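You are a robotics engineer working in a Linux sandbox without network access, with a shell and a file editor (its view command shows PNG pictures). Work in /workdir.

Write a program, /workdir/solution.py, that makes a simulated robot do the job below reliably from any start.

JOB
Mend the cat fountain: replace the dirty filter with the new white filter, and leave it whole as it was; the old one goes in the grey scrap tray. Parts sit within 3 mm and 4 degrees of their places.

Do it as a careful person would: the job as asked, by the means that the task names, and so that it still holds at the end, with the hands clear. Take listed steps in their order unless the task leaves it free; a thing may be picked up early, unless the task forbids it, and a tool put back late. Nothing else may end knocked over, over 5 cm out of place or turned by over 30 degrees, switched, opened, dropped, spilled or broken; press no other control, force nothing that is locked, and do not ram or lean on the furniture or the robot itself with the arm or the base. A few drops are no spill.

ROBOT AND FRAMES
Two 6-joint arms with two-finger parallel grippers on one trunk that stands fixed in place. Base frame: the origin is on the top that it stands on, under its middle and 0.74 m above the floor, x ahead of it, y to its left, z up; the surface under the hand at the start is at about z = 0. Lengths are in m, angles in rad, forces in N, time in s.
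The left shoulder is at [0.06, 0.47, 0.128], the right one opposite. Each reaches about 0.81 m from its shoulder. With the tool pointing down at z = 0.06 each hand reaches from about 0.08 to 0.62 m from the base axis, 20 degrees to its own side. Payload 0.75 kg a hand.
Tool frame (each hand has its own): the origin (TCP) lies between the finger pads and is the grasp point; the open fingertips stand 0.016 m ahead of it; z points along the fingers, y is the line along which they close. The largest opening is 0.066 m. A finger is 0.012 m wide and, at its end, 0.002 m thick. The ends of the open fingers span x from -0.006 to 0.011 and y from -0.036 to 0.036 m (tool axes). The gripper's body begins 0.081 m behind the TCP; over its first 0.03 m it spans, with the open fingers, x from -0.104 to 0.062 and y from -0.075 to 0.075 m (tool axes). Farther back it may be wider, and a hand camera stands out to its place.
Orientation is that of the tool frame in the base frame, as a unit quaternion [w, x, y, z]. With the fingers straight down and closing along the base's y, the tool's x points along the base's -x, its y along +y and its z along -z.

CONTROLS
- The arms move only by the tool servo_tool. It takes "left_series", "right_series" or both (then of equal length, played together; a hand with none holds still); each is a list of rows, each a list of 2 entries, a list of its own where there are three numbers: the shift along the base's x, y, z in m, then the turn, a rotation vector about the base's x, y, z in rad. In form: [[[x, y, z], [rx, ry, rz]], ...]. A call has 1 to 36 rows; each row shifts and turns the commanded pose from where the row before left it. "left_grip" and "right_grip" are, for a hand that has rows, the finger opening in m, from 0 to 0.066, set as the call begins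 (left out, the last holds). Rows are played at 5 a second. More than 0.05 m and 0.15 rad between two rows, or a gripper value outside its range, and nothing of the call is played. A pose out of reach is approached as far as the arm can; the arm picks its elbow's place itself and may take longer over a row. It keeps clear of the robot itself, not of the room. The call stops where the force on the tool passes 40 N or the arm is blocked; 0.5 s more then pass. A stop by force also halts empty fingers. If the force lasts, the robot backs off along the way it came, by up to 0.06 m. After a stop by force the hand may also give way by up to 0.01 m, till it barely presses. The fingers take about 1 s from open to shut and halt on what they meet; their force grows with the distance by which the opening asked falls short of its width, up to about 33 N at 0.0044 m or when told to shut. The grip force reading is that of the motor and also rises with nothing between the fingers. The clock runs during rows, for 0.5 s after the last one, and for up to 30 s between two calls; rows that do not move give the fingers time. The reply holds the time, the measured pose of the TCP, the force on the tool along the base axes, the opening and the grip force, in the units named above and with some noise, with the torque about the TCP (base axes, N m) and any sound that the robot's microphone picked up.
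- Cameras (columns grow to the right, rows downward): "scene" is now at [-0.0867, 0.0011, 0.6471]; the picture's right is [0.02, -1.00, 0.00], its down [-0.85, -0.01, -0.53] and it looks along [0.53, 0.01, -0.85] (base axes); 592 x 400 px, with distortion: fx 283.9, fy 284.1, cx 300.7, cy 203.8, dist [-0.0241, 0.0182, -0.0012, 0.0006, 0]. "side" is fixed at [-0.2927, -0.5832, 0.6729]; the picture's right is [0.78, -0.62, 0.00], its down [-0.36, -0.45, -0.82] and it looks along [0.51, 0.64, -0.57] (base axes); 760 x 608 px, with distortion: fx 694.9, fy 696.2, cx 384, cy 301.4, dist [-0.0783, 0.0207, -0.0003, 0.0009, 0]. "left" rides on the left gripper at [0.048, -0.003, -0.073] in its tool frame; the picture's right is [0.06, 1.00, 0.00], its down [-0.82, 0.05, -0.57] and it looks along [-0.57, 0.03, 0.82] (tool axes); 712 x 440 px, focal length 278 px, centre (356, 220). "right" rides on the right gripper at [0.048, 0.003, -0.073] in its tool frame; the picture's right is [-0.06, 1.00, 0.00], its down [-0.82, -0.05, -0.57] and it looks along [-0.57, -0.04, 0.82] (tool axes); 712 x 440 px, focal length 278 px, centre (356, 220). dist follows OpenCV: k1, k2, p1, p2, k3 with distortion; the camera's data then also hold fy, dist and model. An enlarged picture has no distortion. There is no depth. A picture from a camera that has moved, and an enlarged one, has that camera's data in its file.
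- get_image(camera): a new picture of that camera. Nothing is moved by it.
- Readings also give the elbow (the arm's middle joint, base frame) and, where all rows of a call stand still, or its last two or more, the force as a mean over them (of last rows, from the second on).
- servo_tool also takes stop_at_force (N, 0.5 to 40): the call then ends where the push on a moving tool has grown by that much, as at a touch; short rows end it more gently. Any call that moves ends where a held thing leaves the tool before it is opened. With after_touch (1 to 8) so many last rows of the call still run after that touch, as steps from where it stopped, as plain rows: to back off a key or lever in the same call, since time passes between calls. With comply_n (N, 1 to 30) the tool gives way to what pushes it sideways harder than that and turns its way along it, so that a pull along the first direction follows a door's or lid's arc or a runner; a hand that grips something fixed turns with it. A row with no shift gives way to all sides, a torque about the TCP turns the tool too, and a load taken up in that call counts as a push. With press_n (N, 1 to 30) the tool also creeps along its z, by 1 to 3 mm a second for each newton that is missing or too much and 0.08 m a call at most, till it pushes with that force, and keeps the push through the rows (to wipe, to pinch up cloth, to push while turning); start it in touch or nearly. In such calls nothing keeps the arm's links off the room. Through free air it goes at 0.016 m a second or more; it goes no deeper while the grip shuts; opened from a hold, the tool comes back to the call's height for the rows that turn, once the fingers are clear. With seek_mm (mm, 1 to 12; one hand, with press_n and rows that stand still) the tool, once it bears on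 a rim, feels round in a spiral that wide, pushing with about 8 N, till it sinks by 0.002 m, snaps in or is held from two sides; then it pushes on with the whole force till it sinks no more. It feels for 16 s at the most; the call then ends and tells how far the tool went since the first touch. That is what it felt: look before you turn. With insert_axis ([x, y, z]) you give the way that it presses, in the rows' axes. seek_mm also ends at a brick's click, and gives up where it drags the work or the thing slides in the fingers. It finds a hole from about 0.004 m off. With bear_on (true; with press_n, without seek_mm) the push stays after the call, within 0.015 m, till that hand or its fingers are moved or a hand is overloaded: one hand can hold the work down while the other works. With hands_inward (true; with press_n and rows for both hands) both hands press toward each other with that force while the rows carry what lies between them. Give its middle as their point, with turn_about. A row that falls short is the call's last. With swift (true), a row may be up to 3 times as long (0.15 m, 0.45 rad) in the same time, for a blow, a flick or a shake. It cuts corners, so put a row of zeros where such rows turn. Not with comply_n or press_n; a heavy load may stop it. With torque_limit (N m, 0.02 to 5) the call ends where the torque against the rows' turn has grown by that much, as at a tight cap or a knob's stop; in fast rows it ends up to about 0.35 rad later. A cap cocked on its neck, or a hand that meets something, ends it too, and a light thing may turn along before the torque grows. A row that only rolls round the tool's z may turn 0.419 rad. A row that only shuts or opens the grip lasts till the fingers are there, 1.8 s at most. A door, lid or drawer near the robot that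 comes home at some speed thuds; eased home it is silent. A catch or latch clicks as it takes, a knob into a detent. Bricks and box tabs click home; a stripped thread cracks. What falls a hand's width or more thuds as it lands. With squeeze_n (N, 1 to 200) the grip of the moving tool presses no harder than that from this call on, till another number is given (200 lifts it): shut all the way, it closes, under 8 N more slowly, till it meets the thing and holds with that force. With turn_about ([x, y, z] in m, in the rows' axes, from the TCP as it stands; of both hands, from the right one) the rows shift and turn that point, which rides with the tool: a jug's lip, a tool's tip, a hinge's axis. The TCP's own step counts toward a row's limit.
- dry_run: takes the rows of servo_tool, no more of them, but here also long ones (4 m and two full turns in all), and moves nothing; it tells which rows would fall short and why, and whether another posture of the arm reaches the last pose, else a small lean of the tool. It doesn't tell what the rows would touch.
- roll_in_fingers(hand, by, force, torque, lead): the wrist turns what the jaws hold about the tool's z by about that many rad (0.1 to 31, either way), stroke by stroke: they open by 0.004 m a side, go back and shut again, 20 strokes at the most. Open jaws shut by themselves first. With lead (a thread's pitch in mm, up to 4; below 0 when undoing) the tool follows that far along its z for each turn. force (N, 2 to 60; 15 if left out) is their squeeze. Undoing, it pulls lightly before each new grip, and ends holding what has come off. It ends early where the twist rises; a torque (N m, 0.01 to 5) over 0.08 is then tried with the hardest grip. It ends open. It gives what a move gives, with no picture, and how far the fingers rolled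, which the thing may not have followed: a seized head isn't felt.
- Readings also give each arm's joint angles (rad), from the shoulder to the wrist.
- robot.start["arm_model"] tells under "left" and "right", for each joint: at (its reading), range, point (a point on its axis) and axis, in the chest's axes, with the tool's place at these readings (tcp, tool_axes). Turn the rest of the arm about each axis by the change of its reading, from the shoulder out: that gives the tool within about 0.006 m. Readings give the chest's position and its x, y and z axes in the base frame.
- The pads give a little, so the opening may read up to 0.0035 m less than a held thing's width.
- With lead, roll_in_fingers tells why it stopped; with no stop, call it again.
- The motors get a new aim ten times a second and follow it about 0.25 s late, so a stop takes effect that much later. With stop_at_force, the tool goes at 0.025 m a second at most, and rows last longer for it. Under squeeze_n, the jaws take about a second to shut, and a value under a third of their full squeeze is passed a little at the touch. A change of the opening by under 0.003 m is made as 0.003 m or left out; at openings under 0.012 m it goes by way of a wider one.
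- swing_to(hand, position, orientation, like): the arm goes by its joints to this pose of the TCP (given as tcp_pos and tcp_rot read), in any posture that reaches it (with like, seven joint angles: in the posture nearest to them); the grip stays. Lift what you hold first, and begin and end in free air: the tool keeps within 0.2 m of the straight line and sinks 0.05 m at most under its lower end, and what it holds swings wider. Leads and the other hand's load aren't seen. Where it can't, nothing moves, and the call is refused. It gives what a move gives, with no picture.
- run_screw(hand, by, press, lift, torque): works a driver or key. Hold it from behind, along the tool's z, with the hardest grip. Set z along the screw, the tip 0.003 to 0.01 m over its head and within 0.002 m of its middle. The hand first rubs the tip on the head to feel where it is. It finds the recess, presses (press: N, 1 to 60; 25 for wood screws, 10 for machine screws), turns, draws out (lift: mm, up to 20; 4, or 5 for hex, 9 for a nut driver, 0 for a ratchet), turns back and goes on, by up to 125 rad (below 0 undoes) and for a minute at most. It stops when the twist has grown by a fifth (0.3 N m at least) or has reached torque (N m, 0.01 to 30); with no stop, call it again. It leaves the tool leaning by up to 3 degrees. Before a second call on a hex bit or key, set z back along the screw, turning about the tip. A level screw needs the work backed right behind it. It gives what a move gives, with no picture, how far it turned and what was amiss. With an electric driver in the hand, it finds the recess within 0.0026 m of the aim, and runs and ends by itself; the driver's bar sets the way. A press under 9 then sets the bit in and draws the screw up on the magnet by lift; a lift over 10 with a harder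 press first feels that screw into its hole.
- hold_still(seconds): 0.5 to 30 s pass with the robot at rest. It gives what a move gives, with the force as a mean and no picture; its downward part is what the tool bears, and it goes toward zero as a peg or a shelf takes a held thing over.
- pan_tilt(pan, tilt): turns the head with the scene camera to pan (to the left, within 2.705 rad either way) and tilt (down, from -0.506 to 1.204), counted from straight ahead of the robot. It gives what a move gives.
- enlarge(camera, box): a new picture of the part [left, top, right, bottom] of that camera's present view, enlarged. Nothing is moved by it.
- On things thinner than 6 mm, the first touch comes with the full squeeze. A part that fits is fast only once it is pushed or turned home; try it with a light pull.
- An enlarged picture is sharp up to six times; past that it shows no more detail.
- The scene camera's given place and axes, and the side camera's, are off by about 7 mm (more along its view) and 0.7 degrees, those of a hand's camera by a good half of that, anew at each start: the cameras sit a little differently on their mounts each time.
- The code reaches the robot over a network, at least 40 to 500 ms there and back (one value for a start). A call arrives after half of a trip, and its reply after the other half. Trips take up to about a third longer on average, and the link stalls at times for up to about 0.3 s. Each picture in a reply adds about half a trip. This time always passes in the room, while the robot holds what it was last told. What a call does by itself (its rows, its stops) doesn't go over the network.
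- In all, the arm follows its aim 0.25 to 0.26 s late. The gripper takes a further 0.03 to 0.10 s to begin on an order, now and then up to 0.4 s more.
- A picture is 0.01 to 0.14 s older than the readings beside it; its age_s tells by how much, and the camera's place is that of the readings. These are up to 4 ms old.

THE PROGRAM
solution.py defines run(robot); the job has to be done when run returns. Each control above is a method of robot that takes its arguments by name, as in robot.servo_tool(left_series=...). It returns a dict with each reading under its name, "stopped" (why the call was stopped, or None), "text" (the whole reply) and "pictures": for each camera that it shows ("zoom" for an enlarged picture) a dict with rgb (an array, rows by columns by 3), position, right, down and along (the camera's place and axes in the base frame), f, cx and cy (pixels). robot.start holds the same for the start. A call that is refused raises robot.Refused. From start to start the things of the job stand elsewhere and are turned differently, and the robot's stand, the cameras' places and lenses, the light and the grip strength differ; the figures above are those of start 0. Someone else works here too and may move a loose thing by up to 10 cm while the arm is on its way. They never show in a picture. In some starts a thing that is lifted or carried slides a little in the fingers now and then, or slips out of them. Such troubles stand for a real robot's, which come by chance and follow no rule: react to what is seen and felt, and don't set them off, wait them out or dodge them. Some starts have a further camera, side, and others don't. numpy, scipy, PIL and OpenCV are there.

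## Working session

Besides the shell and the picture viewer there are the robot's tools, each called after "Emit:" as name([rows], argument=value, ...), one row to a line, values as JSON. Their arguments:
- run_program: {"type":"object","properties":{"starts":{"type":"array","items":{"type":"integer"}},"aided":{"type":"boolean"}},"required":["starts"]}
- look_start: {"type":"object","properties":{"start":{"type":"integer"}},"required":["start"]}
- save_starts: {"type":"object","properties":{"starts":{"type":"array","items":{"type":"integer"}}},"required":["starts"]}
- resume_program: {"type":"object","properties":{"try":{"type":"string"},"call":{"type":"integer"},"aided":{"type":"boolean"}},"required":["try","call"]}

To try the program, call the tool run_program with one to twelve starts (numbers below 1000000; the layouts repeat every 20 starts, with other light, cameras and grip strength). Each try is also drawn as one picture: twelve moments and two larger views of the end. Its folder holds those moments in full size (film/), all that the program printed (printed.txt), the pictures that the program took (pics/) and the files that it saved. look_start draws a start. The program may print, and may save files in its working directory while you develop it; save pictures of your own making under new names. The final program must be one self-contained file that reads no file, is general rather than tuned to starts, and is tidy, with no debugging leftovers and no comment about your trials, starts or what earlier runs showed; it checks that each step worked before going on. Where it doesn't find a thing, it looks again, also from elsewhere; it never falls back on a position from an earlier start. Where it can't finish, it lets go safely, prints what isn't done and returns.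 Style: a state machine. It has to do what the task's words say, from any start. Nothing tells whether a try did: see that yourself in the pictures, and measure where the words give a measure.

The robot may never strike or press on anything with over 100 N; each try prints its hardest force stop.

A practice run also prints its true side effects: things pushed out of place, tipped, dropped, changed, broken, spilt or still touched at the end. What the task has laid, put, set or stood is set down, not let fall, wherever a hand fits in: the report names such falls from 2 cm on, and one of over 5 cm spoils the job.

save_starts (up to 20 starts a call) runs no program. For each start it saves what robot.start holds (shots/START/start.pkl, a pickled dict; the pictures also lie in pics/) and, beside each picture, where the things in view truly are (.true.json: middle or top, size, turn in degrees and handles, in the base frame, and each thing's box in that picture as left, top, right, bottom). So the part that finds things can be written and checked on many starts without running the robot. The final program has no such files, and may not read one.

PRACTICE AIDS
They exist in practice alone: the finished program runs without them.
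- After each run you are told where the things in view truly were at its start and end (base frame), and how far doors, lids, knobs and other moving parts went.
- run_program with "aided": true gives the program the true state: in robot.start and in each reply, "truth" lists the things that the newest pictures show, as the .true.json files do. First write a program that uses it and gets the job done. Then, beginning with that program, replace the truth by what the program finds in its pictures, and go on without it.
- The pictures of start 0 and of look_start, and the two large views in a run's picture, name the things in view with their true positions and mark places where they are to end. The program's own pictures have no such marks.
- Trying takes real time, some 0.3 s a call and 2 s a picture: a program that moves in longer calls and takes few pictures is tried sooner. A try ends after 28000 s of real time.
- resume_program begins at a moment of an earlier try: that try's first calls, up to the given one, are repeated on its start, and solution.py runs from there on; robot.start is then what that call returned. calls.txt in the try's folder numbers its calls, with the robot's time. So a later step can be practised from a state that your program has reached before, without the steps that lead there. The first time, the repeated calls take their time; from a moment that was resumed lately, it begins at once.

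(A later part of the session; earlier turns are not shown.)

```bash
cd /workdir; cat > dev/kin.py <<'EOF'
import numpy as np
from scipy.spatial.transform import Rotation as Rot
def rv(R): return Rot.from_matrix(R).as_rotvec()
def RV(v): return Rot.from_rotvec(v).as_matrix()
IDX=[0,1,3,4,5,6]
class Kin:
    def __init__(s,m,chest=np.array([0,0,0.128])):
        s.at=np.array(m['at'])[IDX]; s.pt=np.array(m['point'])[IDX]+chest; s.ax=np.array(m['axis'])[IDX]
        s.ax/=np.linalg.norm(s.ax,axis=1)[:,None]
        s.tcp=np.array(m['tcp'])+chest; s.R=Rot.from_matrix(np.array(m['tool_axes']).T).as_matrix()
    def fk(s,q):
        R=np.eye(3); t=np.zeros(3); A=[];P=[]
        for i in range(6):
            a=R@s.ax[i]; p=R@s.pt[i]+t; A.append(a);P.append(p)
            Q=RV(a*(q[i]-s.at[i])); R=Q@R; t=Q@(t-p)+p
        p=R@s.tcp+t; A=np.array(A);P=np.array(P)
        return p,R@s.R,np.vstack([np.cross(A,p-P).T,A.T])
    def ik(s,p,R,q):
        q=np.array(q,float)
        for i in range(30):
            pp,RR,J=s.fk(q); e=np.r_[p-pp,rv(R@RR.T)]
            if np.abs(e).max()<1e-6: break
            q+=np.linalg.solve(J.T@J+1e-6*np.eye(6),J.T@e)
        return q
EOF
cat > dev/an5.py <<'EOF'
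import sys,pickle; sys.path.insert(0,'dev')
from kin import *
np.set_printoptions(precision=2,suppress=True,linewidth=200)
for run in ('007_start6','007_start5'):
  log,am=pickle.load(open(f'runs/{run}/log.pkl','rb'))
  for h in ('left','right'):
    K=Kin(am[h]); E=[];TT=[];tags=[];D=[]
    for l in log:
        if l['h']!=h: continue
        q=np.array(l['q'])[IDX]; p,R,J=K.fk(q)
        qm=K.ik(l['p'],l['R'],q); qc=K.ik(l['cp'],l['cR'],q)
        tau=J.T@np.r_[l['F'],l['T']]
        E.append(qc-qm);TT.append(tau);tags.append(l['tag']); D.append(l['p']-l['cp'])
        if run[-1]=='6' and h=='left' and len(E)<24: print(l['tag'].ljust(6),'fkerr',(p-l['p'])*1e3,'dp',(l['p']-l['cp'])*1e3,'e',(qc-qm)*1e3,'tau',tau)
    E=np.array(E);TT=np.array(TT);tags=np.array(tags);D=np.array(D)
    m=tags=='wait'
    for j in range(6):
        k=np.polyfit(E[m,j],TT[m,j],1); print(run,h,j,'K',k,'res',np.std(TT[m,j]-np.polyval(k,E[m,j])).round(3),'e range',np.percentile(E[m,j]*1e3,[5,95]),'dith',np.percentile(E[tags=='dither',j]*1e3,[5,95]))
    print('pos std wait',D[m].std(0)*1e3,'dither',D[tags=='dither'].mean(0)*1e3,D[tags=='dither'].std(0)*1e3)
EOF
python3 dev/an5.py
```

```text
big    fkerr [ 0.23  0.38 -0.25] dp [-1.8  2.4  0.5] e [ 1.1   6.99 -6.96 -5.81 -5.21 -4.81] tau [-0.49  0.4   1.99 -0.15  1.54  0.03]
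big    fkerr [-0.51 -0.09  0.12] dp [-1.   0.6  0.6] e [-0.31  3.43 -2.78 -2.66 -0.72 -3.3 ] tau [-0.38 -0.83 -1.07 -0.1  -0.36  0.01]
rand   fkerr [-0.15  0.13 -0.55] dp [-1.91  1.89 -4.09] e [  0.95   6.2  -21.31  -7.42  11.58   1.09] tau [-0.19  0.78  1.9  -0.    1.01  0.04]
wait   fkerr [ 0.31 -0.22  0.33] dp [-1.71  1.69 -3.49] e [  0.16   7.46 -21.86  -4.78  14.13  -0.28] tau [ 0.24  0.96  1.68  0.1   0.75 -0.04]
dither fkerr [-0.36 -0.23  0.48] dp [-1.51  0.39 -1.79] e [ -0.43   4.95 -13.32  -5.22  10.81  -0.63] tau [ 0.04 -0.19  0.34  0.02  0.3   0.  ]
rand   fkerr [ 0.28 -0.02  0.29] dp [ -0.25  -2.16 -13.06] e [ -0.91 -31.13   7.63  -4.45 -10.67   3.32] tau [ 0.13  0.38 -1.9   0.03 -1.44 -0.02]
wait   fkerr [ 0.21  0.3  -0.35] dp [ -0.25  -1.76 -13.06] e [  1.2  -28.83   3.91  -9.33  -7.4    7.07] tau [ 0.16  0.24 -1.92 -0.01 -1.34 -0.03]
rand   fkerr [ 0.26  0.05 -0.51] dp [  0.1   -1.87 -10.35] e [  1.76 -22.19   0.58  -8.27   1.56   2.77] tau [ 0.   -0.11 -1.73 -0.   -1.27 -0.01]
wait   fkerr [-0.23 -0.41 -0.51] dp [ -0.3   -1.77 -10.35] e [ -0.41 -21.14  -1.02  -4.21   2.48  -0.74] tau [-0.06  0.34 -1.28  0.03 -1.17  0.03]
dither fkerr [ 0.02  0.11 -0.61] dp [ -2.    -0.27 -11.85] e [ -1.89 -18.71  -7.88  -6.07   0.77   0.07] tau [ 0.12  0.12 -0.65  0.02 -0.5  -0.02]
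rand   fkerr [0.4  0.29 0.13] dp [-4.04  0.89  0.94] e [ -3.38  12.1  -14.27  -8.72   6.81   2.77] tau [0.41 0.51 1.96 0.27 1.17 0.02]
wait   fkerr [ 0.26 -0.31 -0.21] dp [-3.24  1.19  1.04] e [ -1.84  12.96 -15.5   -8.05   8.92   4.11] tau [-0.18  0.28  1.75  0.03  1.12  0.06]
rand   fkerr [0.24 0.04 0.04] dp [-2.24 -0.53 -1.78] e [ -5.54  -5.81   5.12   2.73 -11.    -8.26] tau [ 0.1  -0.74 -1.33 -0.04 -0.56 -0.04]
wait   fkerr [ 0.44  0.26 -0.36] dp [-2.64 -0.73 -2.58] e [-5.81 -5.44  1.66  0.95 -6.89 -8.01] tau [ 0.52 -0.7  -1.45  0.14 -0.69 -0.05]
dither fkerr [0.09 0.07 0.03] dp [-1.64  0.67 -5.58] e [-2.46 -5.32 -7.86  0.23 -0.19 -4.41] tau [-0.38  0.21  0.08 -0.13  0.03  0.02]
rand   fkerr [-0.41 -0.17  0.38] dp [-0.68  2.41 -0.09] e [  4.18  11.63 -17.49  -8.9   10.43   7.41] tau [-0.15  0.78  2.39 -0.01  1.37  0.03]
wait   fkerr [-0.16  0.17 -0.08] dp [-1.08  2.41  0.11] e [  3.19  10.33 -14.39  -8.32   5.72   8.06] tau [-0.38  0.43  1.88 -0.11  1.15 -0.01]
rand   fkerr [0.59 0.27 0.08] dp [-1.85  2.06 -0.21] e [  3.14  12.56 -18.43 -12.68  10.94   7.98] tau [-0.61  0.53  2.23 -0.08  1.44 -0.  ]
wait   fkerr [-0.34 -0.31  0.19] dp [-1.65  1.86  0.09] e [  1.52  10.97 -15.32  -8.06   8.26   7.67] tau [-0.65  0.    1.46 -0.12  1.09  0.  ]
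dither fkerr [-0.05 -0.13  0.43] dp [-2.85  1.16 -0.71] e [ -3.2    8.52 -14.31  -3.36   6.61   2.28] tau [-0.56  0.01  1.1  -0.15  0.9  -0.03]
rand   fkerr [ 0.32  0.08 -0.1 ] dp [-1.25 -0.38 -7.27] e [ -1.51 -10.83  -5.6   -2.9   -0.17  -1.89] tau [-0.25 -0.01 -1.09 -0.15 -0.75  0.01]
wait   fkerr [-0.41 -0.4  -0.18] dp [-0.85 -0.08 -7.17] e [-0.06 -8.78 -8.74 -4.11  3.55 -0.05] tau [-0.1   0.29 -0.55 -0.05 -0.52  0.03]
rand   fkerr [-0.19  0.61  0.19] dp [ -1.72  -2.28 -13.49] e [ -3.59 -27.9    1.37  -4.76  -7.2   -7.62] tau [-0.01  0.12 -1.98  0.08 -1.43  0.01]
007_start6 left 0 K [-41.55   0.  ] res 0.236 e range [-5.91  5.82] dith [-2.96  5.88]
007_start6 left 1 K [5.36 0.24] res 0.424 e range [-25.06  23.95] dith [-20.42  22.9 ]
007_start6 left 2 K [-204.24   -1.45] res 0.759 e range [-15.82   1.8 ] dith [-13.87  -4.58]
007_start6 left 3 K [10.14  0.06] res 0.102 e range [-11.94   1.  ] dith [-12.32   0.47]
007_start6 left 4 K [44.49  0.05] res 0.873 e range [-15.66   9.18] dith [-9.18  8.92]
007_start6 left 5 K [ 1.22 -0.01] res 0.033 e range [-3.88 11.21] dith [-3.3  13.61]
pos std wait [0.95 1.96 5.16] dither [-1.72  1.55 -2.18] [0.83 1.18 6.29]
007_start6 right 0 K [-42.66   0.02] res 0.274 e range [-4.55  4.08] dith [-4.75  5.06]
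007_start6 right 1 K [15.38  0.31] res 0.403 e range [-31.7    8.98] dith [-20.34   7.72]
007_start6 right 2 K [-205.65   -1.75] res 0.863 e range [-21.89   2.42] dith [-14.58  -6.34]
007_start6 right 3 K [5.62 0.01] res 0.138 e range [-4.8   4.22] dith [-5.41  4.34]
007_start6 right 4 K [101.04  -0.81] res 0.903 e range [-1.86 17.8 ] dith [ 4.08 14.69]
007_start6 right 5 K [1.12 0.  ] res 0.035 e range [-2.4   9.19] dith [-2.01 13.01]
pos std wait [1.47 2.12 5.83] dither [-0.24 -0.26 -4.93] [0.71 0.89 4.51]
007_start5 left 0 K [ 4.13 -0.09] res 0.205 e range [ 4.1  19.63] dith [ 7.08 14.31]
007_start5 left 1 K [3.91 0.23] res 0.438 e range [-23.45  30.05] dith [-21.57  28.93]
007_start5 left 2 K [-217.41   -0.81] res 0.598 e range [-11.69   4.76] dith [-4.91  2.15]
007_start5 left 3 K [-0.97 -0.02] res 0.107 e range [-38.86 -16.2 ] dith [-33.37 -20.11]
007_start5 left 4 K [40.8   0.37] res 0.831 e range [-26.15  -0.66] dith [-20.46  -4.52]
007_start5 left 5 K [ 0.57 -0.01] res 0.029 e range [ 9.92 46.69] dith [11.62 37.49]
pos std wait [0.96 2.18 5.87] dither [-1.16  2.1  -0.87] [0.8  1.52 7.23]
007_start5 right 0 K [-11.45   0.14] res 0.27 e range [ 3.94 19.99] dith [ 6.68 18.46]
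007_start5 right 1 K [8.52 0.2 ] res 0.395 e range [-26.16  27.07] dith [-12.93  20.18]
007_start5 right 2 K [-208.36    0.44] res 1.047 e range [-11.39  10.62] dith [-2.1   8.22]
007_start5 right 3 K [-2.09 -0.07] res 0.098 e range [-39.36 -17.43] dith [-40.12 -18.59]
007_start5 right 4 K [30.99  0.48] res 1.096 e range [-27.97  -0.44] dith [-29.65  -7.51]
007_start5 right 5 K [-0.1   0.01] res 0.027 e range [ 9.33 48.73] dith [11.05 47.59]
pos std wait [1.17 2.13 5.83] dither [-1.05 -2.07  1.12] [0.51 0.62 4.62]
```

```bash
cd /workdir; cat > dev/an5b.py <<'EOF'
import sys,pickle; sys.path.insert(0,'dev')
from kin import *
np.set_printoptions(precision=2,suppress=True,linewidth=200)
run='007_start6'
log,am=pickle.load(open(f'runs/{run}/log.pkl','rb'))
h='left'
K=Kin(am[h]); prev=None
L=[l for l in log if l['h']==h]
for l in L[1:]:
    q=np.array(l['q'])[IDX]; p,R,J=K.fk(q)
    qm=K.ik(l['p'],l['R'],q); qc=K.ik(l['cp'],l['cR'],q)
    if l['tag']!='rand':
        if prev is not None: print(l['tag'].ljust(6),'dqc',((qc-prev[0])*1e3).round(0),'dq',((qm-prev[1])*1e3).round(0),'e',((qc-qm)*1e3).round(0),'F',l['mF'] or l['F'],'T',l['T'])
        prev=(qc,qm)
EOF
python3 dev/an5b.py
```

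```text
wait   dqc [ 13.   2. -27. -38.  19.  34.] dq [ 13.  -2.  -8. -36.   4.  31.] e [  0.   7. -22.  -5.  14.  -0.] F [-1.86, 4.56, -3.04] T [-0.16, -0.07, -0.05]
dither dqc [ 0.  0. -0. -0.  0.  0.] dq [ 1.  3. -9.  0.  3.  0.] e [ -0.   5. -13.  -5.  11.  -1.] F [-0.9, 1.7, -0.1] T [-0.06, -0.03, 0.0]
wait   dqc [ -60.  -54.  144.   58. -154.  -85.] dq [ -61.  -21.  127.   62. -136.  -92.] e [  1. -29.   4.  -9.  -7.   7.] F [3.67, -7.2, 1.5] T [0.22, 0.01, 0.0]
wait   dqc [113.  -1.  17. -52.  11. 110.] dq [115.  -9.  22. -57.   1. 118.] e [ -0. -21.  -1.  -4.   2.  -1.] F [2.72, -5.28, 0.1] T [-0.17, -0.01, 0.01]
dither dqc [-0. -0.  0.  0. -0. -0.] dq [ 1. -2.  7.  2.  2. -1.] e [ -2. -19.  -8.  -6.   1.   0.] F [0.8, -2.6, 0.1] T [0.02, -0.01, -0.01]
wait   dqc [ -61.   53. -137.  -35.  176.  -34.] dq [ -61.   21. -129.  -33.  168.  -38.] e [ -2.  13. -16.  -8.   9.   4.] F [-2.83, 5.17, -2.01] T [-0.14, -0.03, 0.04]
wait   dqc [ -29.  -17.   69.   72. -152.  -39.] dq [ -25.    2.   52.   63. -137.  -27.] e [-6. -5.  2.  1. -7. -8.] F [1.22, -3.0, 2.1] T [0.13, 0.03, -0.04]
dither dqc [-0. -0.  0.  0. -0. -0.] dq [-3. -0. 10.  1. -7. -4.] e [-2. -5. -8.  0. -0. -4.] F [0.8, 0.0, -0.2] T [0.08, 0.03, 0.03]
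wait   dqc [ 55.  27. -80. -23. 134.  66.] dq [ 49.  11. -73. -15. 128.  54.] e [  3.  10. -14.  -8.   6.   8.] F [-2.15, 6.45, -2.55] T [-0.15, -0.02, -0.03]
wait   dqc [  37.   16.  -60. -116.   67.   95.] dq [  39.   16.  -59. -116.   64.   95.] e [  2.  11. -15.  -8.   8.   8.] F [-1.71, 5.17, -1.92] T [-0.11, 0.02, -0.03]
dither dqc [ 0.  0. -0. -0.  0.  0.] dq [ 5.  2. -1. -5.  2.  5.] e [ -3.   9. -14.  -3.   7.   2.] F [-0.6, 4.3, -0.7] T [0.04, 0.04, -0.03]
wait   dqc [-130.  -19.   50.  194.  -66. -109.] dq [-133.   -1.   44.  195.  -62. -107.] e [-0. -9. -9. -4.  4. -0.] F [1.19, -2.81, 0.27] T [0.07, -0.01, 0.04]
wait   dqc [ -10.  -56.   90.  -15. -105.  -83.] dq [ -8. -40.  85. -14. -99. -84.] e [ -2. -25.  -4.  -5.  -2.   1.] F [3.78, -7.11, 1.85] T [0.12, 0.1, 0.03]
dither dqc [ 0. -0.  0. -0. -0.  0.] dq [-4. -3.  8. -0. -3. -4.] e [  2. -22. -11.  -4.   1.   5.] F [1.9, -4.0, -0.1] T [0.04, 0.06, -0.03]
wait   dqc [ 126.   15.  -37. -121.   84.   71.] dq [ 126.    0.  -36. -122.   80.   73.] e [  2.  -7. -13.  -3.   5.   2.] F [-0.75, 3.0, -3.07] T [-0.13, 0.01, -0.04]
big    dqc [ -88. -579.  508.   77.   62.  -26.] dq [ -80. -566.  485.   74.   65.  -22.] e [ -6. -19.  10.  -0.   1.  -1.] F [2.0, -5.3, 1.7] T [-0.09, -0.09, 0.0]
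big    dqc [  -0.   88.  373.    0. -461.   -0.] dq [  -9.   46.  372.    7. -436.  -15.] e [  3.  23.  11.  -7. -24.  14.] F [0.2, -0.5, 2.7] T [0.11, 0.05, 0.01]
wait   dqc [ 22.  -2. -69.  28.  57.  -1.] dq [ 21.   1. -48.  24.  38.   3.] e [  5.  20. -11.  -3.  -5.  10.] F [-1.6, 3.81, -1.92] T [-0.11, -0.07, -0.01]
dither dqc [-0.  0. -0. -0. -0.  0.] dq [ 6.  2. -6. -1. -0. 12.] e [-2. 18. -5. -2. -5. -1.] F [-0.1, 1.8, 0.4] T [-0.12, -0.01, -0.03]
wait   dqc [-168.  -72.  131.  120. -127. -190.] dq [-169.  -58.  127.  124. -119. -194.] e [ -1.   3.  -1.  -6. -13.   2.] F [2.12, -4.67, 0.05] T [0.06, 0.01, -0.04]
wait   dqc [ 129.   46.  -96. -162.   60.  229.] dq [ 129.   24.  -84. -163.   45.  229.] e [ -1.  25. -13.  -5.   1.   3.] F [-1.51, 4.19, -1.92] T [-0.15, -0.05, 0.01]
dither dqc [-0.  0. -0. -0. -0.  0.] dq [ 1.  4. -7.  1. 11.  1.] e [ -2.  21.  -6.  -5. -10.   2.] F [-1.1, 2.2, -0.3] T [-0.03, -0.04, -0.01]
wait   dqc [ -55.  -69.  115.   77.   -6. -202.] dq [ -58.  -49.  107.   81.   -0. -206.] e [  1.   1.   2.  -9. -15.   7.] F [2.16, -4.88, 0.32] T [0.2, 0.06, -0.05]
wait   dqc [ 191.   71.  -90. -220.  114.  436.] dq [ 189.   48.  -76. -221.   99.  438.] e [  3.  24. -13.  -8.  -1.   5.] F [-0.9, 4.18, -1.8] T [-0.16, -0.05, -0.02]
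dither dqc [-0.  0. -0. -0.  0.  0.] dq [ 3. -0. -5. -4.  6.  5.] e [-0. 24. -8. -4. -7.  0.] F [0.5, 2.5, 1.3] T [0.09, 0.03, 0.0]
wait   dqc [-153.  -45.   95.  187. -137. -268.] dq [-145.  -20.   86.  181. -131. -264.] e [ -8.  -1.   1.   2. -13.  -4.] F [1.79, -5.08, 0.52] T [0.14, 0.03, -0.03]
wait   dqc [ 13.  98. -34.  37. -88. -11.] dq [  3.  75. -24.  42. -82. -18.] e [  2.  22.  -9.  -3. -19.   3.] F [-2.02, 4.27, -0.15] T [0.18, 0.06, -0.06]
dither dqc [-0.  0. -0.  0. -0. -0.] dq [ -7.   4.  -3.  14. -10. -18.] e [  9.  18.  -5. -17.  -8.  21.] F [0.0, 0.6, 1.8] T [0.02, 0.03, 0.02]
wait   dqc [  66.  -44.  -55. -113.   77.  109.] dq [  69.  -19.  -48. -119.   65.  119.] e [  6.  -7. -12. -12.   4.  11.] F [1.36, -1.26, -3.54] T [-0.09, -0.04, 0.01]
wait   dqc [ 62. -24.  63. -17.  39.  50.] dq [ 67. -30.  51. -23.  45.  59.] e [ 1. -1.  0. -5. -2.  2.] F [2.87, -4.99, -0.92] T [-0.11, -0.01, -0.01]
dither dqc [-0. -0.  0.  0.  0. -0.] dq [ 4. -3.  4. -6.  7.  4.] e [-3.  2. -4.  1. -8. -2.] F [0.9, -3.1, -2.0] T [-0.11, -0.02, 0.01]
wait   dqc [-120.   87. -173.   70.  131. -108.] dq [-131.   66. -166.   83.  127. -131.] e [  8.  23. -12. -12.  -4.  21.] F [-2.76, 3.7, -1.79] T [-0.1, -0.07, 0.03]
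big    dqc [-349.  -58. -462.   -7.  817.  -45.] dq [-339.  -46. -471.  -14.  813.  -23.] e [-3. 11. -4. -5.  1. -1.] F [-2.4, 1.2, -3.4] T [-0.08, -0.08, 0.04]
```

```bash
cd /workdir; cat > dev/an5c.py <<'EOF'
import sys,pickle; sys.path.insert(0,'dev')
from kin import *
np.set_printoptions(precision=1,suppress=True,linewidth=200)
run='007_start5'
log,am=pickle.load(open(f'runs/{run}/log.pkl','rb'))
for h in ('left','right'):
  K=Kin(am[h]); prev=None
  L=[l for l in log if l['h']==h]
  print(am[h]['at'], np.array(am[h]['tool_axes']).round(3).tolist())
  for l in L[:5]+L[25:31]+L[-2:]:
    q=np.array(l['q'])[IDX]; p,R,J=K.fk(q)
    qm=K.ik(l['p'],l['R'],q); qc=K.ik(l['cp'],l['cR'],q)
    print(l['tag'].ljust(6),l['t'],'dp',(l['cp']-l['p'])*1e3,'dw',rv(l['cR']@l['R'].T)*1e3,'e',((qc-qm)*1e3).round(0),'q',(qm*1e3).round(0))
EOF
python3 dev/an5c.py
```

```text
[0.90722, 0.3372, 0.0, 0.98454, -0.00035, 1.83312, 0.9053] [[-1.0, 0.001, 0.007], [0.001, 1.0, 0.011], [-0.007, 0.011, -1.0]]
big    2.6 dp [-2.3  2.  11.5] dw [-21.4 -25.1  -4.4] e [  8. -29.   9. -14. -10.   2.] q [1117.  238. 1257.   14. 1328.   -3.]
big    3.6 dp [-1.7  1.2 10.4] dw [-23.6 -22.9   2.4] e [  7. -28.  12. -14. -15.  11.] q [1118.  234. 1393.   14. 1198.  -12.]
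rand   4.4 dp [-0.6 -0.7 14.9] dw [-24.9 -30.6   4.6] e [ 10. -24.  -8. -23.  -3.  17.] q [1128.  232. 1386.  -15. 1205.   17.]
wait   5.5 dp [-0.5 -0.6 14. ] dw [-24.9 -30.6   4.6] e [ 10. -24.  -5. -23.  -6.  16.] q [1129.  232. 1383.  -16. 1208.   17.]
dither 7.9 dp [-0.2  1.  10.6] dw [-18.1 -27.9   3.1] e [  8. -23.   4. -22.  -9.  12.] q [1131.  231. 1374.  -16. 1210.   21.]
rand   34.5 dp [ 0.1 -3.3  5.1] dw [ -5.8 -27.1   0.8] e [ 13.  -0. -12. -28.  -2.  16.] q [1167.  173. 1446.  -49. 1199.    9.]
wait   35.7 dp [ 0.9 -2.7  4.4] dw [ -8.2 -22.8   2.8] e [  9.  -1.  -9. -22.  -6.  14.] q [1171.  174. 1442.  -55. 1202.   11.]
big    37.4 dp [-1.2  2.2 -1.2] dw [  2.9 -16.3   5.8] e [ 14. -12.  14. -23.  -8.  20.] q [1078. -395. 1928.   23. 1266.  -21.]
big    39.0 dp [ 0.9 -3.1 -9.2] dw [18.9 -9.5  5.4] e [ 18.  32.   3. -33. -23.  39.] q [1074. -350. 2312.   33.  820.  -40.]
rand   39.9 dp [ 1.5 -5.4 -3.9] dw [11.9 -7.3  4.5] e [ 15.  28. -12. -24.  -9.  29.] q [1099. -349. 2258.   52.  863.  -31.]
wait   41.0 dp [ 1.8 -4.9 -4.5] dw [10.9 -8.9  4.7] e [ 14.  27.  -8. -24. -13.  28.] q [1100. -347. 2254.   52.  867.  -30.]
wait   71.5 dp [ 2.3 -4.8 -3.9] dw [10.4 -7.   8.6] e [ 11.  26. -11. -21. -10.  28.] q [1068. -299. 2212.   27.  927.   16.]
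big    73.5 dp [ 2.9 -1.4 -4.7] dw [19.4 -5.3  2.2] e [ 11.  13.   5. -18.  -9.  10.] q [ 719. -343. 1734.   18. 1743.  -10.]
[0.90583, 0.33126, 0.0, 0.99484, 0.0014, 1.82823, 0.90373] [[-1.0, -0.002, 0.008], [-0.002, 1.0, -0.009], [-0.008, -0.009, -1.0]]
big    76.2 dp [-1.4 -2.   9.5] dw [ 18.2 -26.7   1.1] e [  8. -26.  11. -18. -13.   5.] q [1118.  236. 1255.   18. 1331.   -6.]
big    77.1 dp [-0.3 -1.1  9. ] dw [ 22.4 -28.4  -3.3] e [  7. -27.  14. -20. -20.  12.] q [1118.  232. 1391.   20. 1203.  -13.]
rand   77.9 dp [ 1.5  3.1 -1. ] dw [-10.6 -19.4  -4.2] e [ 10.  14. -17. -26.   5.  14.] q [1127.  282. 1277.  -26. 1296.   35.]
wait   79.1 dp [ 1.   2.7 -0.9] dw [ -7.2 -17.3  -3.7] e [  9.  10. -11. -22.   1.  13.] q [1128.  286. 1271.  -30. 1300.   36.]
dither 81.4 dp [1.3 1.6 0. ] dw [ -1.8 -18.7  -3.4] e [  7.   3.  -3. -21.  -6.  11.] q [1130.  293. 1263.  -32. 1307.   39.]
rand   108.7 dp [-0.8 -1.   8.9] dw [ 18.  -35.6 -15.2] e [ 15. -26.  15. -42. -18.  41.] q [1124.  189. 1531.  -42. 1016.    3.]
wait   109.9 dp [-0.5 -0.4  9.9] dw [ 18.5 -32.5 -15.7] e [ 14. -23.   8. -38. -13.  39.] q [1126.  187. 1538.  -46. 1011.    4.]
big    111.8 dp [-0.9 -3.8 -3.3] dw [ -4.5 -12.2  -9.8] e [  9. -14.  22. -19. -10.  19.] q [1084. -392. 1920.   19. 1268.  -20.]
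big    113.4 dp [  2.2   1.9 -10.1] dw [-13.8  -8.3 -11. ] e [ 10.  29.  10. -27. -31.  33.] q [1083. -347. 2305.   27.  828.  -34.]
rand   114.3 dp [ 0.5 -0.  -3.3] dw [ -5.2 -18.9  -7.2] e [ 16.   3.  10. -35. -18.  39.] q [1073. -377. 2324.   18.  849.  -64.]
wait   115.5 dp [ 0.3  0.7 -3.3] dw [ -1.9 -16.8  -6.5] e [ 15.   4.  10. -30. -21.  35.] q [1073. -377. 2324.   13.  851.  -61.]
wait   146.6 dp [ 0.1  2.2 -3. ] dw [  2.2 -18.4  -6.5] e [ 19.  13.   6. -42. -15.  55.] q [1263. -354. 2426. -312.  757.  388.]
big    148.8 dp [ 1.5  0.3 -3.9] dw [-13.1  -5.   -2.2] e [  7.   5.   9. -13.  -9.   7.] q [ 723. -336. 1730.   13. 1743.   -8.]
```

```bash
mkdir -p /workdir/src; cd /workdir; cat > src/00_head.py <<'EOF'
"""Mend the cat fountain: swap the dirty filter for the white one and rebuild it."""
import cv2
import numpy as np
from scipy import ndimage
from scipy.spatial.transform import Rotation

UP = np.array([0.0, 0.0, 1.0])
ZERO = np.zeros(3)


def turn(vector):
    return Rotation.from_rotvec(vector).as_matrix()


def turn_vector(matrix):
    return Rotation.from_matrix(matrix).as_rotvec()


def unit(v):
    return v / np.linalg.norm(v)


def flat(v):
    return np.array([v[0], v[1], 0.0])


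def at_height(v, z):
    return np.array([v[0], v[1], z])


def turn_between(a, b):
    """The smallest rotation that takes direction a to direction b."""
    axis = np.cross(a, b)
    size = np.linalg.norm(axis)
    return np.eye(3) if size < 1e-9 else turn(axis / size * np.arctan2(size, a @ b))


def wrap(angle, period=2 * np.pi):
    return (angle + period / 2) % period - period / 2


def tool_axes(heading, lean, roll=0.0):
    """Fingers down, tipped by lean towards heading, then rolled about themselves."""
    return turn(UP * heading) @ turn([0, -lean, 0]) @ np.diag([-1.0, 1.0, -1.0]) @ turn(UP * roll)

EOF
cat > src/20_arm.py <<'EOF'

class Arm:
    """One arm: its kinematics, and moves that allow for the joints' friction and softness."""

    JOINTS = [0, 1, 3, 4, 5, 6]
    DEAD_BAND = np.array([0.005, 0.020, 0.009, 0.005, 0.009, 0.007])
    STIFFNESS = np.array([43.0, 265.0, 227.0, 10.4, 37.0, 10.4])

    def __init__(self, link, name):
        self.link, self.name = link, name
        model = link.robot.start["arm_model"][name]
        chest = np.array(link.state["chest position"])
        self.home = np.array(model["at"])[self.JOINTS]
        self.limits = np.array(model["range"])[self.JOINTS]
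        self.points = np.array(model["point"])[self.JOINTS] + chest
        self.joint_axes = [unit(a) for a in np.array(model["axis"])[self.JOINTS]]
        self.home_pos = np.array(model["tcp"]) + chest
        self.home_rot = Rotation.from_matrix(np.array(model["tool_axes"]).T).as_matrix()
        self.shoulder = self.points[1]
        self.aim = (self.pos, self.rot)
        self.slack_centre = np.zeros(6)

    def reading(self, what):
        return self.link.state[f"{self.name}_{what}"]

    @property
    def pos(self):
        return np.array(self.reading("tcp_pos"))

    @property
    def rot(self):
        return Rotation.from_quat(np.roll(self.reading("tcp_rot"), -1)).as_matrix()

    @property
    def joints(self):
        return self.inverse(self.pos, self.rot, np.array(self.reading("joint angles"))[self.JOINTS])

    def forward(self, q):
        """Tool position, tool axes and Jacobian at joint angles q."""
        rot, shift, axes, points = np.eye(3), ZERO, [], []
        for axis, point, angle in zip(self.joint_axes, self.points, q - self.home):
            axes.append(rot @ axis)
            points.append(rot @ point + shift)
            step = turn(axes[-1] * angle)
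            rot, shift = step @ rot, step @ (shift - points[-1]) + points[-1]
        pos = rot @ self.home_pos + shift
        axes = np.array(axes)
        return pos, rot @ self.home_rot, np.vstack([np.cross(axes, pos - np.array(points)).T, axes.T])

    def inverse(self, pos, rot, q):
        for _ in range(25):
            p, r, jac = self.forward(q)
            error = np.r_[pos - p, turn_vector(rot @ r.T)]
            if np.abs(error).max() < 2e-5:
                break
            q = q + np.clip(np.linalg.solve(jac.T @ jac + 1e-4 * np.eye(6), jac.T @ error), -0.4, 0.4)
        return q

    def heading_to(self, point):
        return np.arctan2(point[1] - self.shoulder[1], point[0] - self.shoulder[0])

    def play(self, aims, **options):
        """Send commanded poses as rows, and learn where in their dead bands the joints slide."""
        before, rows, reply = self.joints, [], None
        for pos, rot in aims:
            shift, spin = pos - self.aim[0], turn_vector(rot @ self.aim[1].T)
            parts = int(max(np.linalg.norm(shift) / 0.048, np.linalg.norm(spin) / 0.145)) + 1
            rows += [[(shift / parts).tolist(), (spin / parts).tolist()]] * parts
            self.aim = (pos, rot)
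        for first in range(0, len(rows), 36):
            reply = self.link.call("servo_tool", **{f"{self.name}_series": rows[first:first + 36]}, **options)
            if reply["stopped"]:
                self.aim = (self.pos, self.rot)
                self.slack_centre = np.zeros(6)
                break
        return reply

    def slack(self):
        """How far each joint's command lies beyond the joint."""
        q = self.joints
        return self.inverse(*self.aim, q) - q

    def move(self, pos, rot=None, step=0.03, rest=1, **options):
        """A straight move of the tool to a pose, as the readings give it."""
        start_pos, start_rot, q = self.pos, self.rot, self.joints
        shift = pos - start_pos
        spin = ZERO if rot is None else turn_vector(rot @ start_rot.T)
        count = int(max(np.linalg.norm(shift) / step, np.linalg.norm(spin) / 0.11)) + 1
        slack, aims, first = self.slack(), [], q
        anchor, sense = q.copy(), np.zeros(6)
        for share in np.arange(1, count + 1) / count:
            q = self.inverse(start_pos + share * shift, turn(share * spin) @ start_rot, q)
            moving = np.abs(q - anchor) > self.RESOLUTION
            sense = np.where(moving, np.sign(q - anchor), sense)
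            anchor = np.where(moving, q, anchor)
            slack = np.where(moving, self.slack_centre + sense * self.DEAD_BAND, slack)
            aims.append(self.forward(q + slack)[:2])
        reply = self.play(aims + aims[-1:] * rest, **options)
        if not reply["stopped"]:
            slid = (self.joints - first) * sense > 2 * self.RESOLUTION
            self.slack_centre = np.where(slid, self.slack() - sense * self.DEAD_BAND, self.slack_centre)
        return reply

    RESOLUTION = np.array([0.0008, 0.0015, 0.0015, 0.003, 0.002, 0.006])

    def grip(self, opening, **options):
        return self.play([self.aim], **{f"{self.name}_grip": opening}, **options)


class Link:
    """The robot, with its latest readings."""

    def __init__(self, robot):
        self.robot, self.state = robot, dict(robot.start)

    def call(self, control, **arguments):
        reply = getattr(self.robot, control)(**arguments)
        self.state.update(reply)
        return reply

EOF
cat > dev/dbg.py <<'EOF'

import pickle
np.set_printoptions(precision=4, suppress=True, linewidth=200)
def truth(link,name):
    for t in link.state.get('truth',[]):
        if t['name']==name: return t
def tstr(link,*names):
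    return ' | '.join(f"{t['name'][:7]} {t['centre']} y{t['yaw']:.0f} t{t['tilt']}" for t in link.state.get('truth',[]) if 'centre' in t and any(n in t['name'] for n in names))
DATA=[]
def snap(link,cam,tag,box=None):
    r=link.call('get_image',camera=cam) if box is None else link.call('enlarge',camera=cam,box=[int(x) for x in box])
    p=r['pictures'][cam if box is None else 'zoom']
    DATA.append(dict(tag=tag,cam=cam,pic=p,truth=r.get('truth'),state={k:v for k,v in link.state.items() if k not in('pictures','text','truth')}))
    return p
def dump(): pickle.dump(DATA,open('data.pkl','wb'))
EOF
cat > dev/e6.py <<'EOF'
def run(robot):
    link=Link(robot); rng=np.random.default_rng(1)
    c=np.array(truth(link,'daisy spout')['centre'])
    arms=[Arm(link,'left'),Arm(link,'right')]
    arms.sort(key=lambda a:np.linalg.norm(flat(c-a.shoulder)))
    a,o=arms
    s=np.sign(o.shoulder[1])
    p=np.array([0.25,0.35*s,0.28]); o.move(p,tool_axes(o.heading_to(p),0.2))
    R=tool_axes(a.heading_to(c),np.radians(20))
    def go(p,R,tag,n=3):
        out=tag
        for i in range(n):
            a.move(p,R)
            out+=f' | {((a.pos-p)*1e3).round(1)} {np.degrees(np.linalg.norm(turn_vector(a.rot@R.T))):.1f}'
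        print(out, 'c',(a.slack_centre*1e3).round(0))
    go(c+[0,0,0.11],R,'first'); snap(link,a.name,'p')
    for i in range(12):
        d=rng.normal(0,0.003 if i%3 else 0.012,3)
        go(c+[0,0,0.06]+d,turn(rng.normal(0,0.01,3))@R,'rand',2)
        snap(link,a.name,'p')
    go(c+[0,0,0.13],R,'up',1); snap(link,a.name,'p')
    go(c+[0,0,0.09],R,'dn',1); snap(link,a.name,'p')
    go(c+[0,0,0.05],R,'dn',1); snap(link,a.name,'p')
    dump()
EOF
cat src/00_head.py src/20_arm.py dev/dbg.py dev/e6.py > solution.py
cat > dev/out.sh <<'EOF'
#!/bin/bash
# prints printed.txt of the newest tries
n=$(ls /workdir/runs | tail -1 | cut -d_ -f1)
for d in /workdir/runs/${1:-$n}_*; do echo "== $d"; cat $d/printed.txt; done
EOF
chmod +x dev/out.sh
```

```text
(no output)
```

Emit:
run_program(starts=[6,8], aided=true)

```text
start 6: the program ran to its end; ended at 43 s after 47 calls; force stops 0; side effects: none; picture: runs/008_start6/film.png
truly, at the start (base frame, m): fountain tank middle [0.257, 0.085, 0.064], turned -89.0 degrees; white filter middle [0.33, 0.322, 0.016], turned -82.0 degrees; teal dish middle [0.257, 0.085, 0.098], turned -89.0 degrees; daisy spout middle [0.257, 0.085, 0.131], turned -89.0 degrees; scrap top [0.321, -0.215, 0.004], turned -90.0 degrees; leaflet middle [0.55, 0.092, 0.133], turned -89.0 degrees; grey scrap tray middle [0.321, -0.215, 0.018], turned -90.0 degrees
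truly, at the end (base frame, m): fountain tank middle [0.257, 0.085, 0.064], turned -89.0 degrees; white filter middle [0.33, 0.322, 0.016], turned -82.0 degrees; teal dish middle [0.257, 0.085, 0.098], turned -89.0 degrees; daisy spout middle [0.257, 0.085, 0.131], turned -89.0 degrees; scrap top [0.321, -0.215, 0.004], turned -90.0 degrees; leaflet middle [0.55, 0.092, 0.133], turned -89.0 degrees; grey scrap tray middle [0.321, -0.215, 0.018], turned -90.0 degrees
first | [ 0.7 -0.4 -4.8] 0.5 | [-2.4  1.8 -0.2] 1.0 | [ 0.9 -0.3 -1. ] 0.8 c [ 3. -7. -9.  0.  9. 12.]
rand | [-2.5 -0.4  1.7] 0.6 | [ 1.3  0.7 -3.5] 0.6 c [  3.  -9. -11.  -5.   7.   5.]
rand | [-2.6  0.9  3. ] 0.2 | [ 2.7  0.4 -1.8] 0.6 c [  4.  -4. -13.  -3.   7.  13.]
rand | [-2.4 -0.2  0.7] 0.4 | [ 2.5 -0.  -1.2] 0.4 c [  2.  -4. -10.  -3.   4.   4.]
rand | [-2.4  1.5  0.5] 0.6 | [ 0.4 -2.4 -3.4] 0.2 c [  1.  -9. -10.  -7.   5.   5.]
rand | [0.3 0.5 5.2] 0.6 | [-1.3 -1.8 -4.5] 0.4 c [  1.  -9. -10.  -4.  10.   7.]
rand | [-1.2  0.   0.5] 0.5 | [ 1.2  0.2 -1.7] 0.3 c [  2.  -9. -13.   1.  12.   6.]
rand | [-2.8 -1.6  2.1] 0.6 | [1.2 0.1 1. ] 0.5 c [ -0.  -5. -12.  -7.  14.   4.]
rand | [-0.5  0.6 -0.8] 0.1 | [ 0.9 -0.8  2.5] 0.4 c [ -1.  -3. -11.  -6.  15.   4.]
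rand | [1.5 0.8 1.6] 0.2 | [-1.2  1.3 -3.5] 0.8 c [ -0.  -4. -14.  -0.  15.   1.]
rand | [-1.3  2.  -0.1] 0.9 | [ 0.1 -1.5 -1.7] 0.2 c [ -0.  -5. -13.  -1.   8.   1.]
rand | [0.7 0.3 2.2] 0.3 | [-1.8 -1.7 -2.1] 0.6 c [ -5.  -5. -13.   2.  12.   7.]
rand | [0.5 2.4 0.1] 1.0 | [ 0.3 -1.3 -1. ] 0.6 c [  2.  -7. -12.  -8.   6.   7.]
up | [-0.9  0.2  1.2] 0.6 c [-4. -7. -5.  1. -3. -7.]
dn | [ 2.9 -1.2 -1.7] 0.6 c [ 3. -7. -9. -6. 12.  8.]
dn | [-2.1  0.8 -0.5] 0.3 c [ -3.  -3. -16.   0.  13.  -5.]

start 8: the program ran to its end; ended at 41 s after 47 calls; force stops 0; side effects: none; picture: runs/008_start8/film.png
truly, at the start (base frame, m): fountain tank middle [0.216, -0.113, 0.064], turned -85.0 degrees; white filter middle [0.142, 0.1, 0.016], turned -112.0 degrees; teal dish middle [0.216, -0.113, 0.098], turned -85.0 degrees; daisy spout middle [0.216, -0.113, 0.131], turned -85.0 degrees; scrap top [0.286, -0.392, 0.004], turned -90.0 degrees; grey scrap tray middle [0.286, -0.392, 0.018], turned -90.0 degrees; leaflet middle [0.508, -0.087, 0.133], turned -85.0 degrees
truly, at the end (base frame, m): fountain tank middle [0.216, -0.113, 0.064], turned -85.0 degrees; white filter middle [0.142, 0.1, 0.016], turned -112.0 degrees; teal dish middle [0.216, -0.113, 0.098], turned -85.0 degrees; daisy spout middle [0.216, -0.113, 0.131], turned -85.0 degrees; scrap top [0.286, -0.392, 0.004], turned -90.0 degrees; leaflet middle [0.508, -0.087, 0.133], turned -85.0 degrees; grey scrap tray middle [0.286, -0.392, 0.018], turned -90.0 degrees
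first | [-0.8  1.6 -6.9] 0.8 | [-0.3 -4.7  3.4] 0.4 | [ 0.8  1.3 -6.5] 1.1 c [ -1. -10.   0.  -1.   2.  -1.]
rand | [-0.1 -2.4 -3.5] 0.5 | [-3.2  0.5  0.1] 0.7 c [ -4. -12.  -5.  -4.  -8.  -1.]
rand | [0.5 1.1 4.9] 1.5 | [-0.7 -1.7 -4.6] 1.2 c [ -4.  -7. -10.  -2.  -1.  -1.]
rand | [ 2.7 -0.   4.5] 1.2 | [-2.9 -1.4 -5.9] 1.5 c [-2. -6. -9. -8. -2.  6.]
rand | [-0.7 -0.9  4.3] 0.5 | [ 3.3  0.9 -5.7] 0.4 c [  4.  -8. -11.  -8.   7.   0.]
rand | [-2.3 -2.   5.6] 0.6 | [ 1.5  3.2 -4.6] 0.6 c [ -2.  -8. -13.  -2.   8.  -3.]
rand | [0.6 0.3 1.5] 0.4 | [-1.9  0.6 -1.1] 0.4 c [ -5.  -8. -13.  -1.   8.  -5.]
rand | [-0.  -2.3  5.8] 0.4 | [ 1.1  1.9 -5.3] 0.5 c [ -3.  -9. -10.  -1.   5.  -4.]
rand | [ 0.  -1.8 -0.5] 0.6 | [0.3 3.2 1.3] 0.9 c [ -4.  -8. -10.   0.  12.  -2.]
rand | [-0.7 -2.5 -0.7] 0.9 | [ 0.4  1.3 -0.1] 0.6 c [-1. -9. -9. -5.  2.  2.]
rand | [ 0.8 -3.   4.3] 0.7 | [-0.   3.6 -3.5] 0.4 c [ -5.  -7. -10.  -3.   9.   5.]
rand | [1.5 0.4 0.5] 0.6 | [-2.9 -0.3 -1. ] 0.9 c [-7. -7. -9. -5. -1.  0.]
rand | [ 2.7 -0.9  4.8] 0.9 | [-2.5  0.1 -6.1] 1.1 c [-4. -7. -8. -6.  1.  6.]
up | [-0.4 -1.6  3.7] 0.6 c [-7.  3. -8.  1. -1. -4.]
dn | [ 3.2  0.4 -3.6] 0.4 c [ 3. -7. -8. -6.  3.  4.]
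dn | [-1.4 -0.3 -0.7] 0.2 c [ -1.  -6. -11.  -3.   4.   0.]
```

```bash
cd /workdir; cat > dev/e7.py <<'EOF'
def run(robot):
    link=Link(robot); rng=np.random.default_rng(1)
    c=np.array(truth(link,'daisy spout')['centre'])
    arms=[Arm(link,'left'),Arm(link,'right')]
    arms.sort(key=lambda a:np.linalg.norm(flat(c-a.shoulder)))
    a,o=arms
    s=np.sign(o.shoulder[1])
    p=np.array([0.25,0.35*s,0.28]); o.move(p,tool_axes(o.heading_to(p),0.2))
    R=tool_axes(a.heading_to(c),np.radians(20))
    a.move(c+[0,0,0.11],R); a.move(c+[0,0,0.075],R)
    q0=a.inverse(*a.aim,a.joints); log=[]
    amp=np.array([0.015,0.04,0.025,0.02,0.025,0.02])*[1,1,-1,1,1,1]
    seq=list(np.linspace(0,1,8))+list(np.linspace(1,-1,15)[1:])+list(np.linspace(-1,1,15)[1:])+[0.5,0,-.5,-1,-1,-1,1,1,1,0,0,0,-1,0,0]
    for k in seq:
        qc=q0+k*amp
        a.play([a.forward(qc)[:2]]*2)
        log.append((qc-q0,a.joints-q0))
    pickle.dump(log,open('log.pkl','wb'))
EOF
cat src/00_head.py src/20_arm.py dev/dbg.py dev/e7.py > solution.py; python3 -c "import matplotlib; print(matplotlib.__version__)"
```

```text
Traceback (most recent call last):
  File "<string>", line 1, in <module>
    import matplotlib; print(matplotlib.__version__)
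    ^^^^^^^^^^^^^^^^^
ModuleNotFoundError: No module named 'matplotlib'
```

Emit:
run_program(starts=[6,8,5], aided=true)

```text
start 6: the program ran to its end; ended at 63 s after 54 calls; force stops 0; side effects: none; picture: runs/009_start6/film.png
truly, at the start (base frame, m): fountain tank middle [0.257, 0.085, 0.064], turned -89.0 degrees; white filter middle [0.33, 0.322, 0.016], turned -82.0 degrees; teal dish middle [0.257, 0.085, 0.098], turned -89.0 degrees; daisy spout middle [0.257, 0.085, 0.131], turned -89.0 degrees; scrap top [0.321, -0.215, 0.004], turned -90.0 degrees; leaflet middle [0.55, 0.092, 0.133], turned -89.0 degrees; grey scrap tray middle [0.321, -0.215, 0.018], turned -90.0 degrees
truly, at the end (base frame, m): fountain tank middle [0.257, 0.085, 0.064], turned -89.0 degrees; white filter middle [0.33, 0.322, 0.016], turned -82.0 degrees; teal dish middle [0.257, 0.085, 0.098], turned -89.0 degrees; daisy spout middle [0.257, 0.085, 0.131], turned -89.0 degrees; scrap top [0.321, -0.215, 0.004], turned -90.0 degrees; leaflet middle [0.55, 0.092, 0.133], turned -89.0 degrees; grey scrap tray middle [0.321, -0.215, 0.018], turned -90.0 degrees

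start 8: the program ran to its end; ended at 61 s after 54 calls; force stops 0; side effects: none; picture: runs/009_start8/film.png
truly, at the start (base frame, m): fountain tank middle [0.216, -0.113, 0.064], turned -85.0 degrees; white filter middle [0.142, 0.1, 0.016], turned -112.0 degrees; teal dish middle [0.216, -0.113, 0.098], turned -85.0 degrees; daisy spout middle [0.216, -0.113, 0.131], turned -85.0 degrees; scrap top [0.286, -0.392, 0.004], turned -90.0 degrees; grey scrap tray middle [0.286, -0.392, 0.018], turned -90.0 degrees; leaflet middle [0.508, -0.087, 0.133], turned -85.0 degrees
truly, at the end (base frame, m): fountain tank middle [0.216, -0.113, 0.064], turned -85.0 degrees; white filter middle [0.142, 0.1, 0.016], turned -112.0 degrees; teal dish middle [0.216, -0.113, 0.098], turned -85.0 degrees; daisy spout middle [0.216, -0.113, 0.131], turned -85.0 degrees; scrap top [0.286, -0.392, 0.004], turned -90.0 degrees; leaflet middle [0.508, -0.087, 0.133], turned -85.0 degrees; grey scrap tray middle [0.286, -0.392, 0.018], turned -90.0 degrees

start 5: the program ran to its end; ended at 56 s after 54 calls; force stops 0; side effects: none; picture: runs/009_start5/film.png
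truly, at the start (base frame, m): fountain tank middle [0.312, -0.001, 0.064], turned -92.0 degrees; white filter middle [0.283, 0.241, 0.016], turned -94.0 degrees; teal dish middle [0.312, -0.001, 0.098], turned -92.0 degrees; daisy spout middle [0.312, -0.001, 0.131], turned -92.0 degrees; scrap top [0.321, -0.286, 0.004], turned -90.0 degrees; grey scrap tray middle [0.321, -0.286, 0.018], turned -90.0 degrees; leaflet middle [0.605, -0.014, 0.133], turned -92.0 degrees
truly, at the end (base frame, m): fountain tank middle [0.312, -0.001, 0.064], turned -92.0 degrees; white filter middle [0.283, 0.241, 0.016], turned -94.0 degrees; teal dish middle [0.312, -0.001, 0.098], turned -92.0 degrees; daisy spout middle [0.312, -0.001, 0.131], turned -92.0 degrees; scrap top [0.321, -0.286, 0.004], turned -90.0 degrees; leaflet middle [0.605, -0.014, 0.133], turned -92.0 degrees; grey scrap tray middle [0.321, -0.286, 0.018], turned -90.0 degrees
```

```bash
cd /workdir; cat > dev/an7.py <<'EOF'
import pickle,numpy as np,cv2,glob
rows=[]
for r in sorted(glob.glob('runs/009_*')):
    log=pickle.load(open(r+'/log.pkl','rb'))
    C=np.array([l[0] for l in log])*1e3;Q=np.array([l[1] for l in log])*1e3
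    ims=[]
    for j in range(6):
        im=np.full((280,280,3),255,np.uint8); s=130/np.abs(C[:,j]).max()
        for g in range(-40,41,10):
            cv2.line(im,(0,int(140-g*s)),(280,int(140-g*s)),(220,220,220)); cv2.line(im,(int(140+g*s),0),(int(140+g*s),280),(220,220,220))
        P=[(int(140+c*s),int(140-q*s)) for c,q in zip(C[:,j],Q[:,j]-Q[:,j].mean())]
        for i in range(len(P)):
            col=(255,0,0) if i<36 else (0,0,255)
            if i: cv2.line(im,P[i-1],P[i],col,1,cv2.LINE_AA)
            cv2.circle(im,P[i],2,col,-1)
        cv2.putText(im,f'{r[-6:]} j{j}',(5,15),0,0.5,(0,0,0)); cv2.rectangle(im,(0,0),(279,279),0); ims.append(im)
    rows.append(np.hstack(ims))
cv2.imwrite('pics/a.png',np.vstack(rows))
EOF
python3 dev/an7.py
```

```text
(no output)
```

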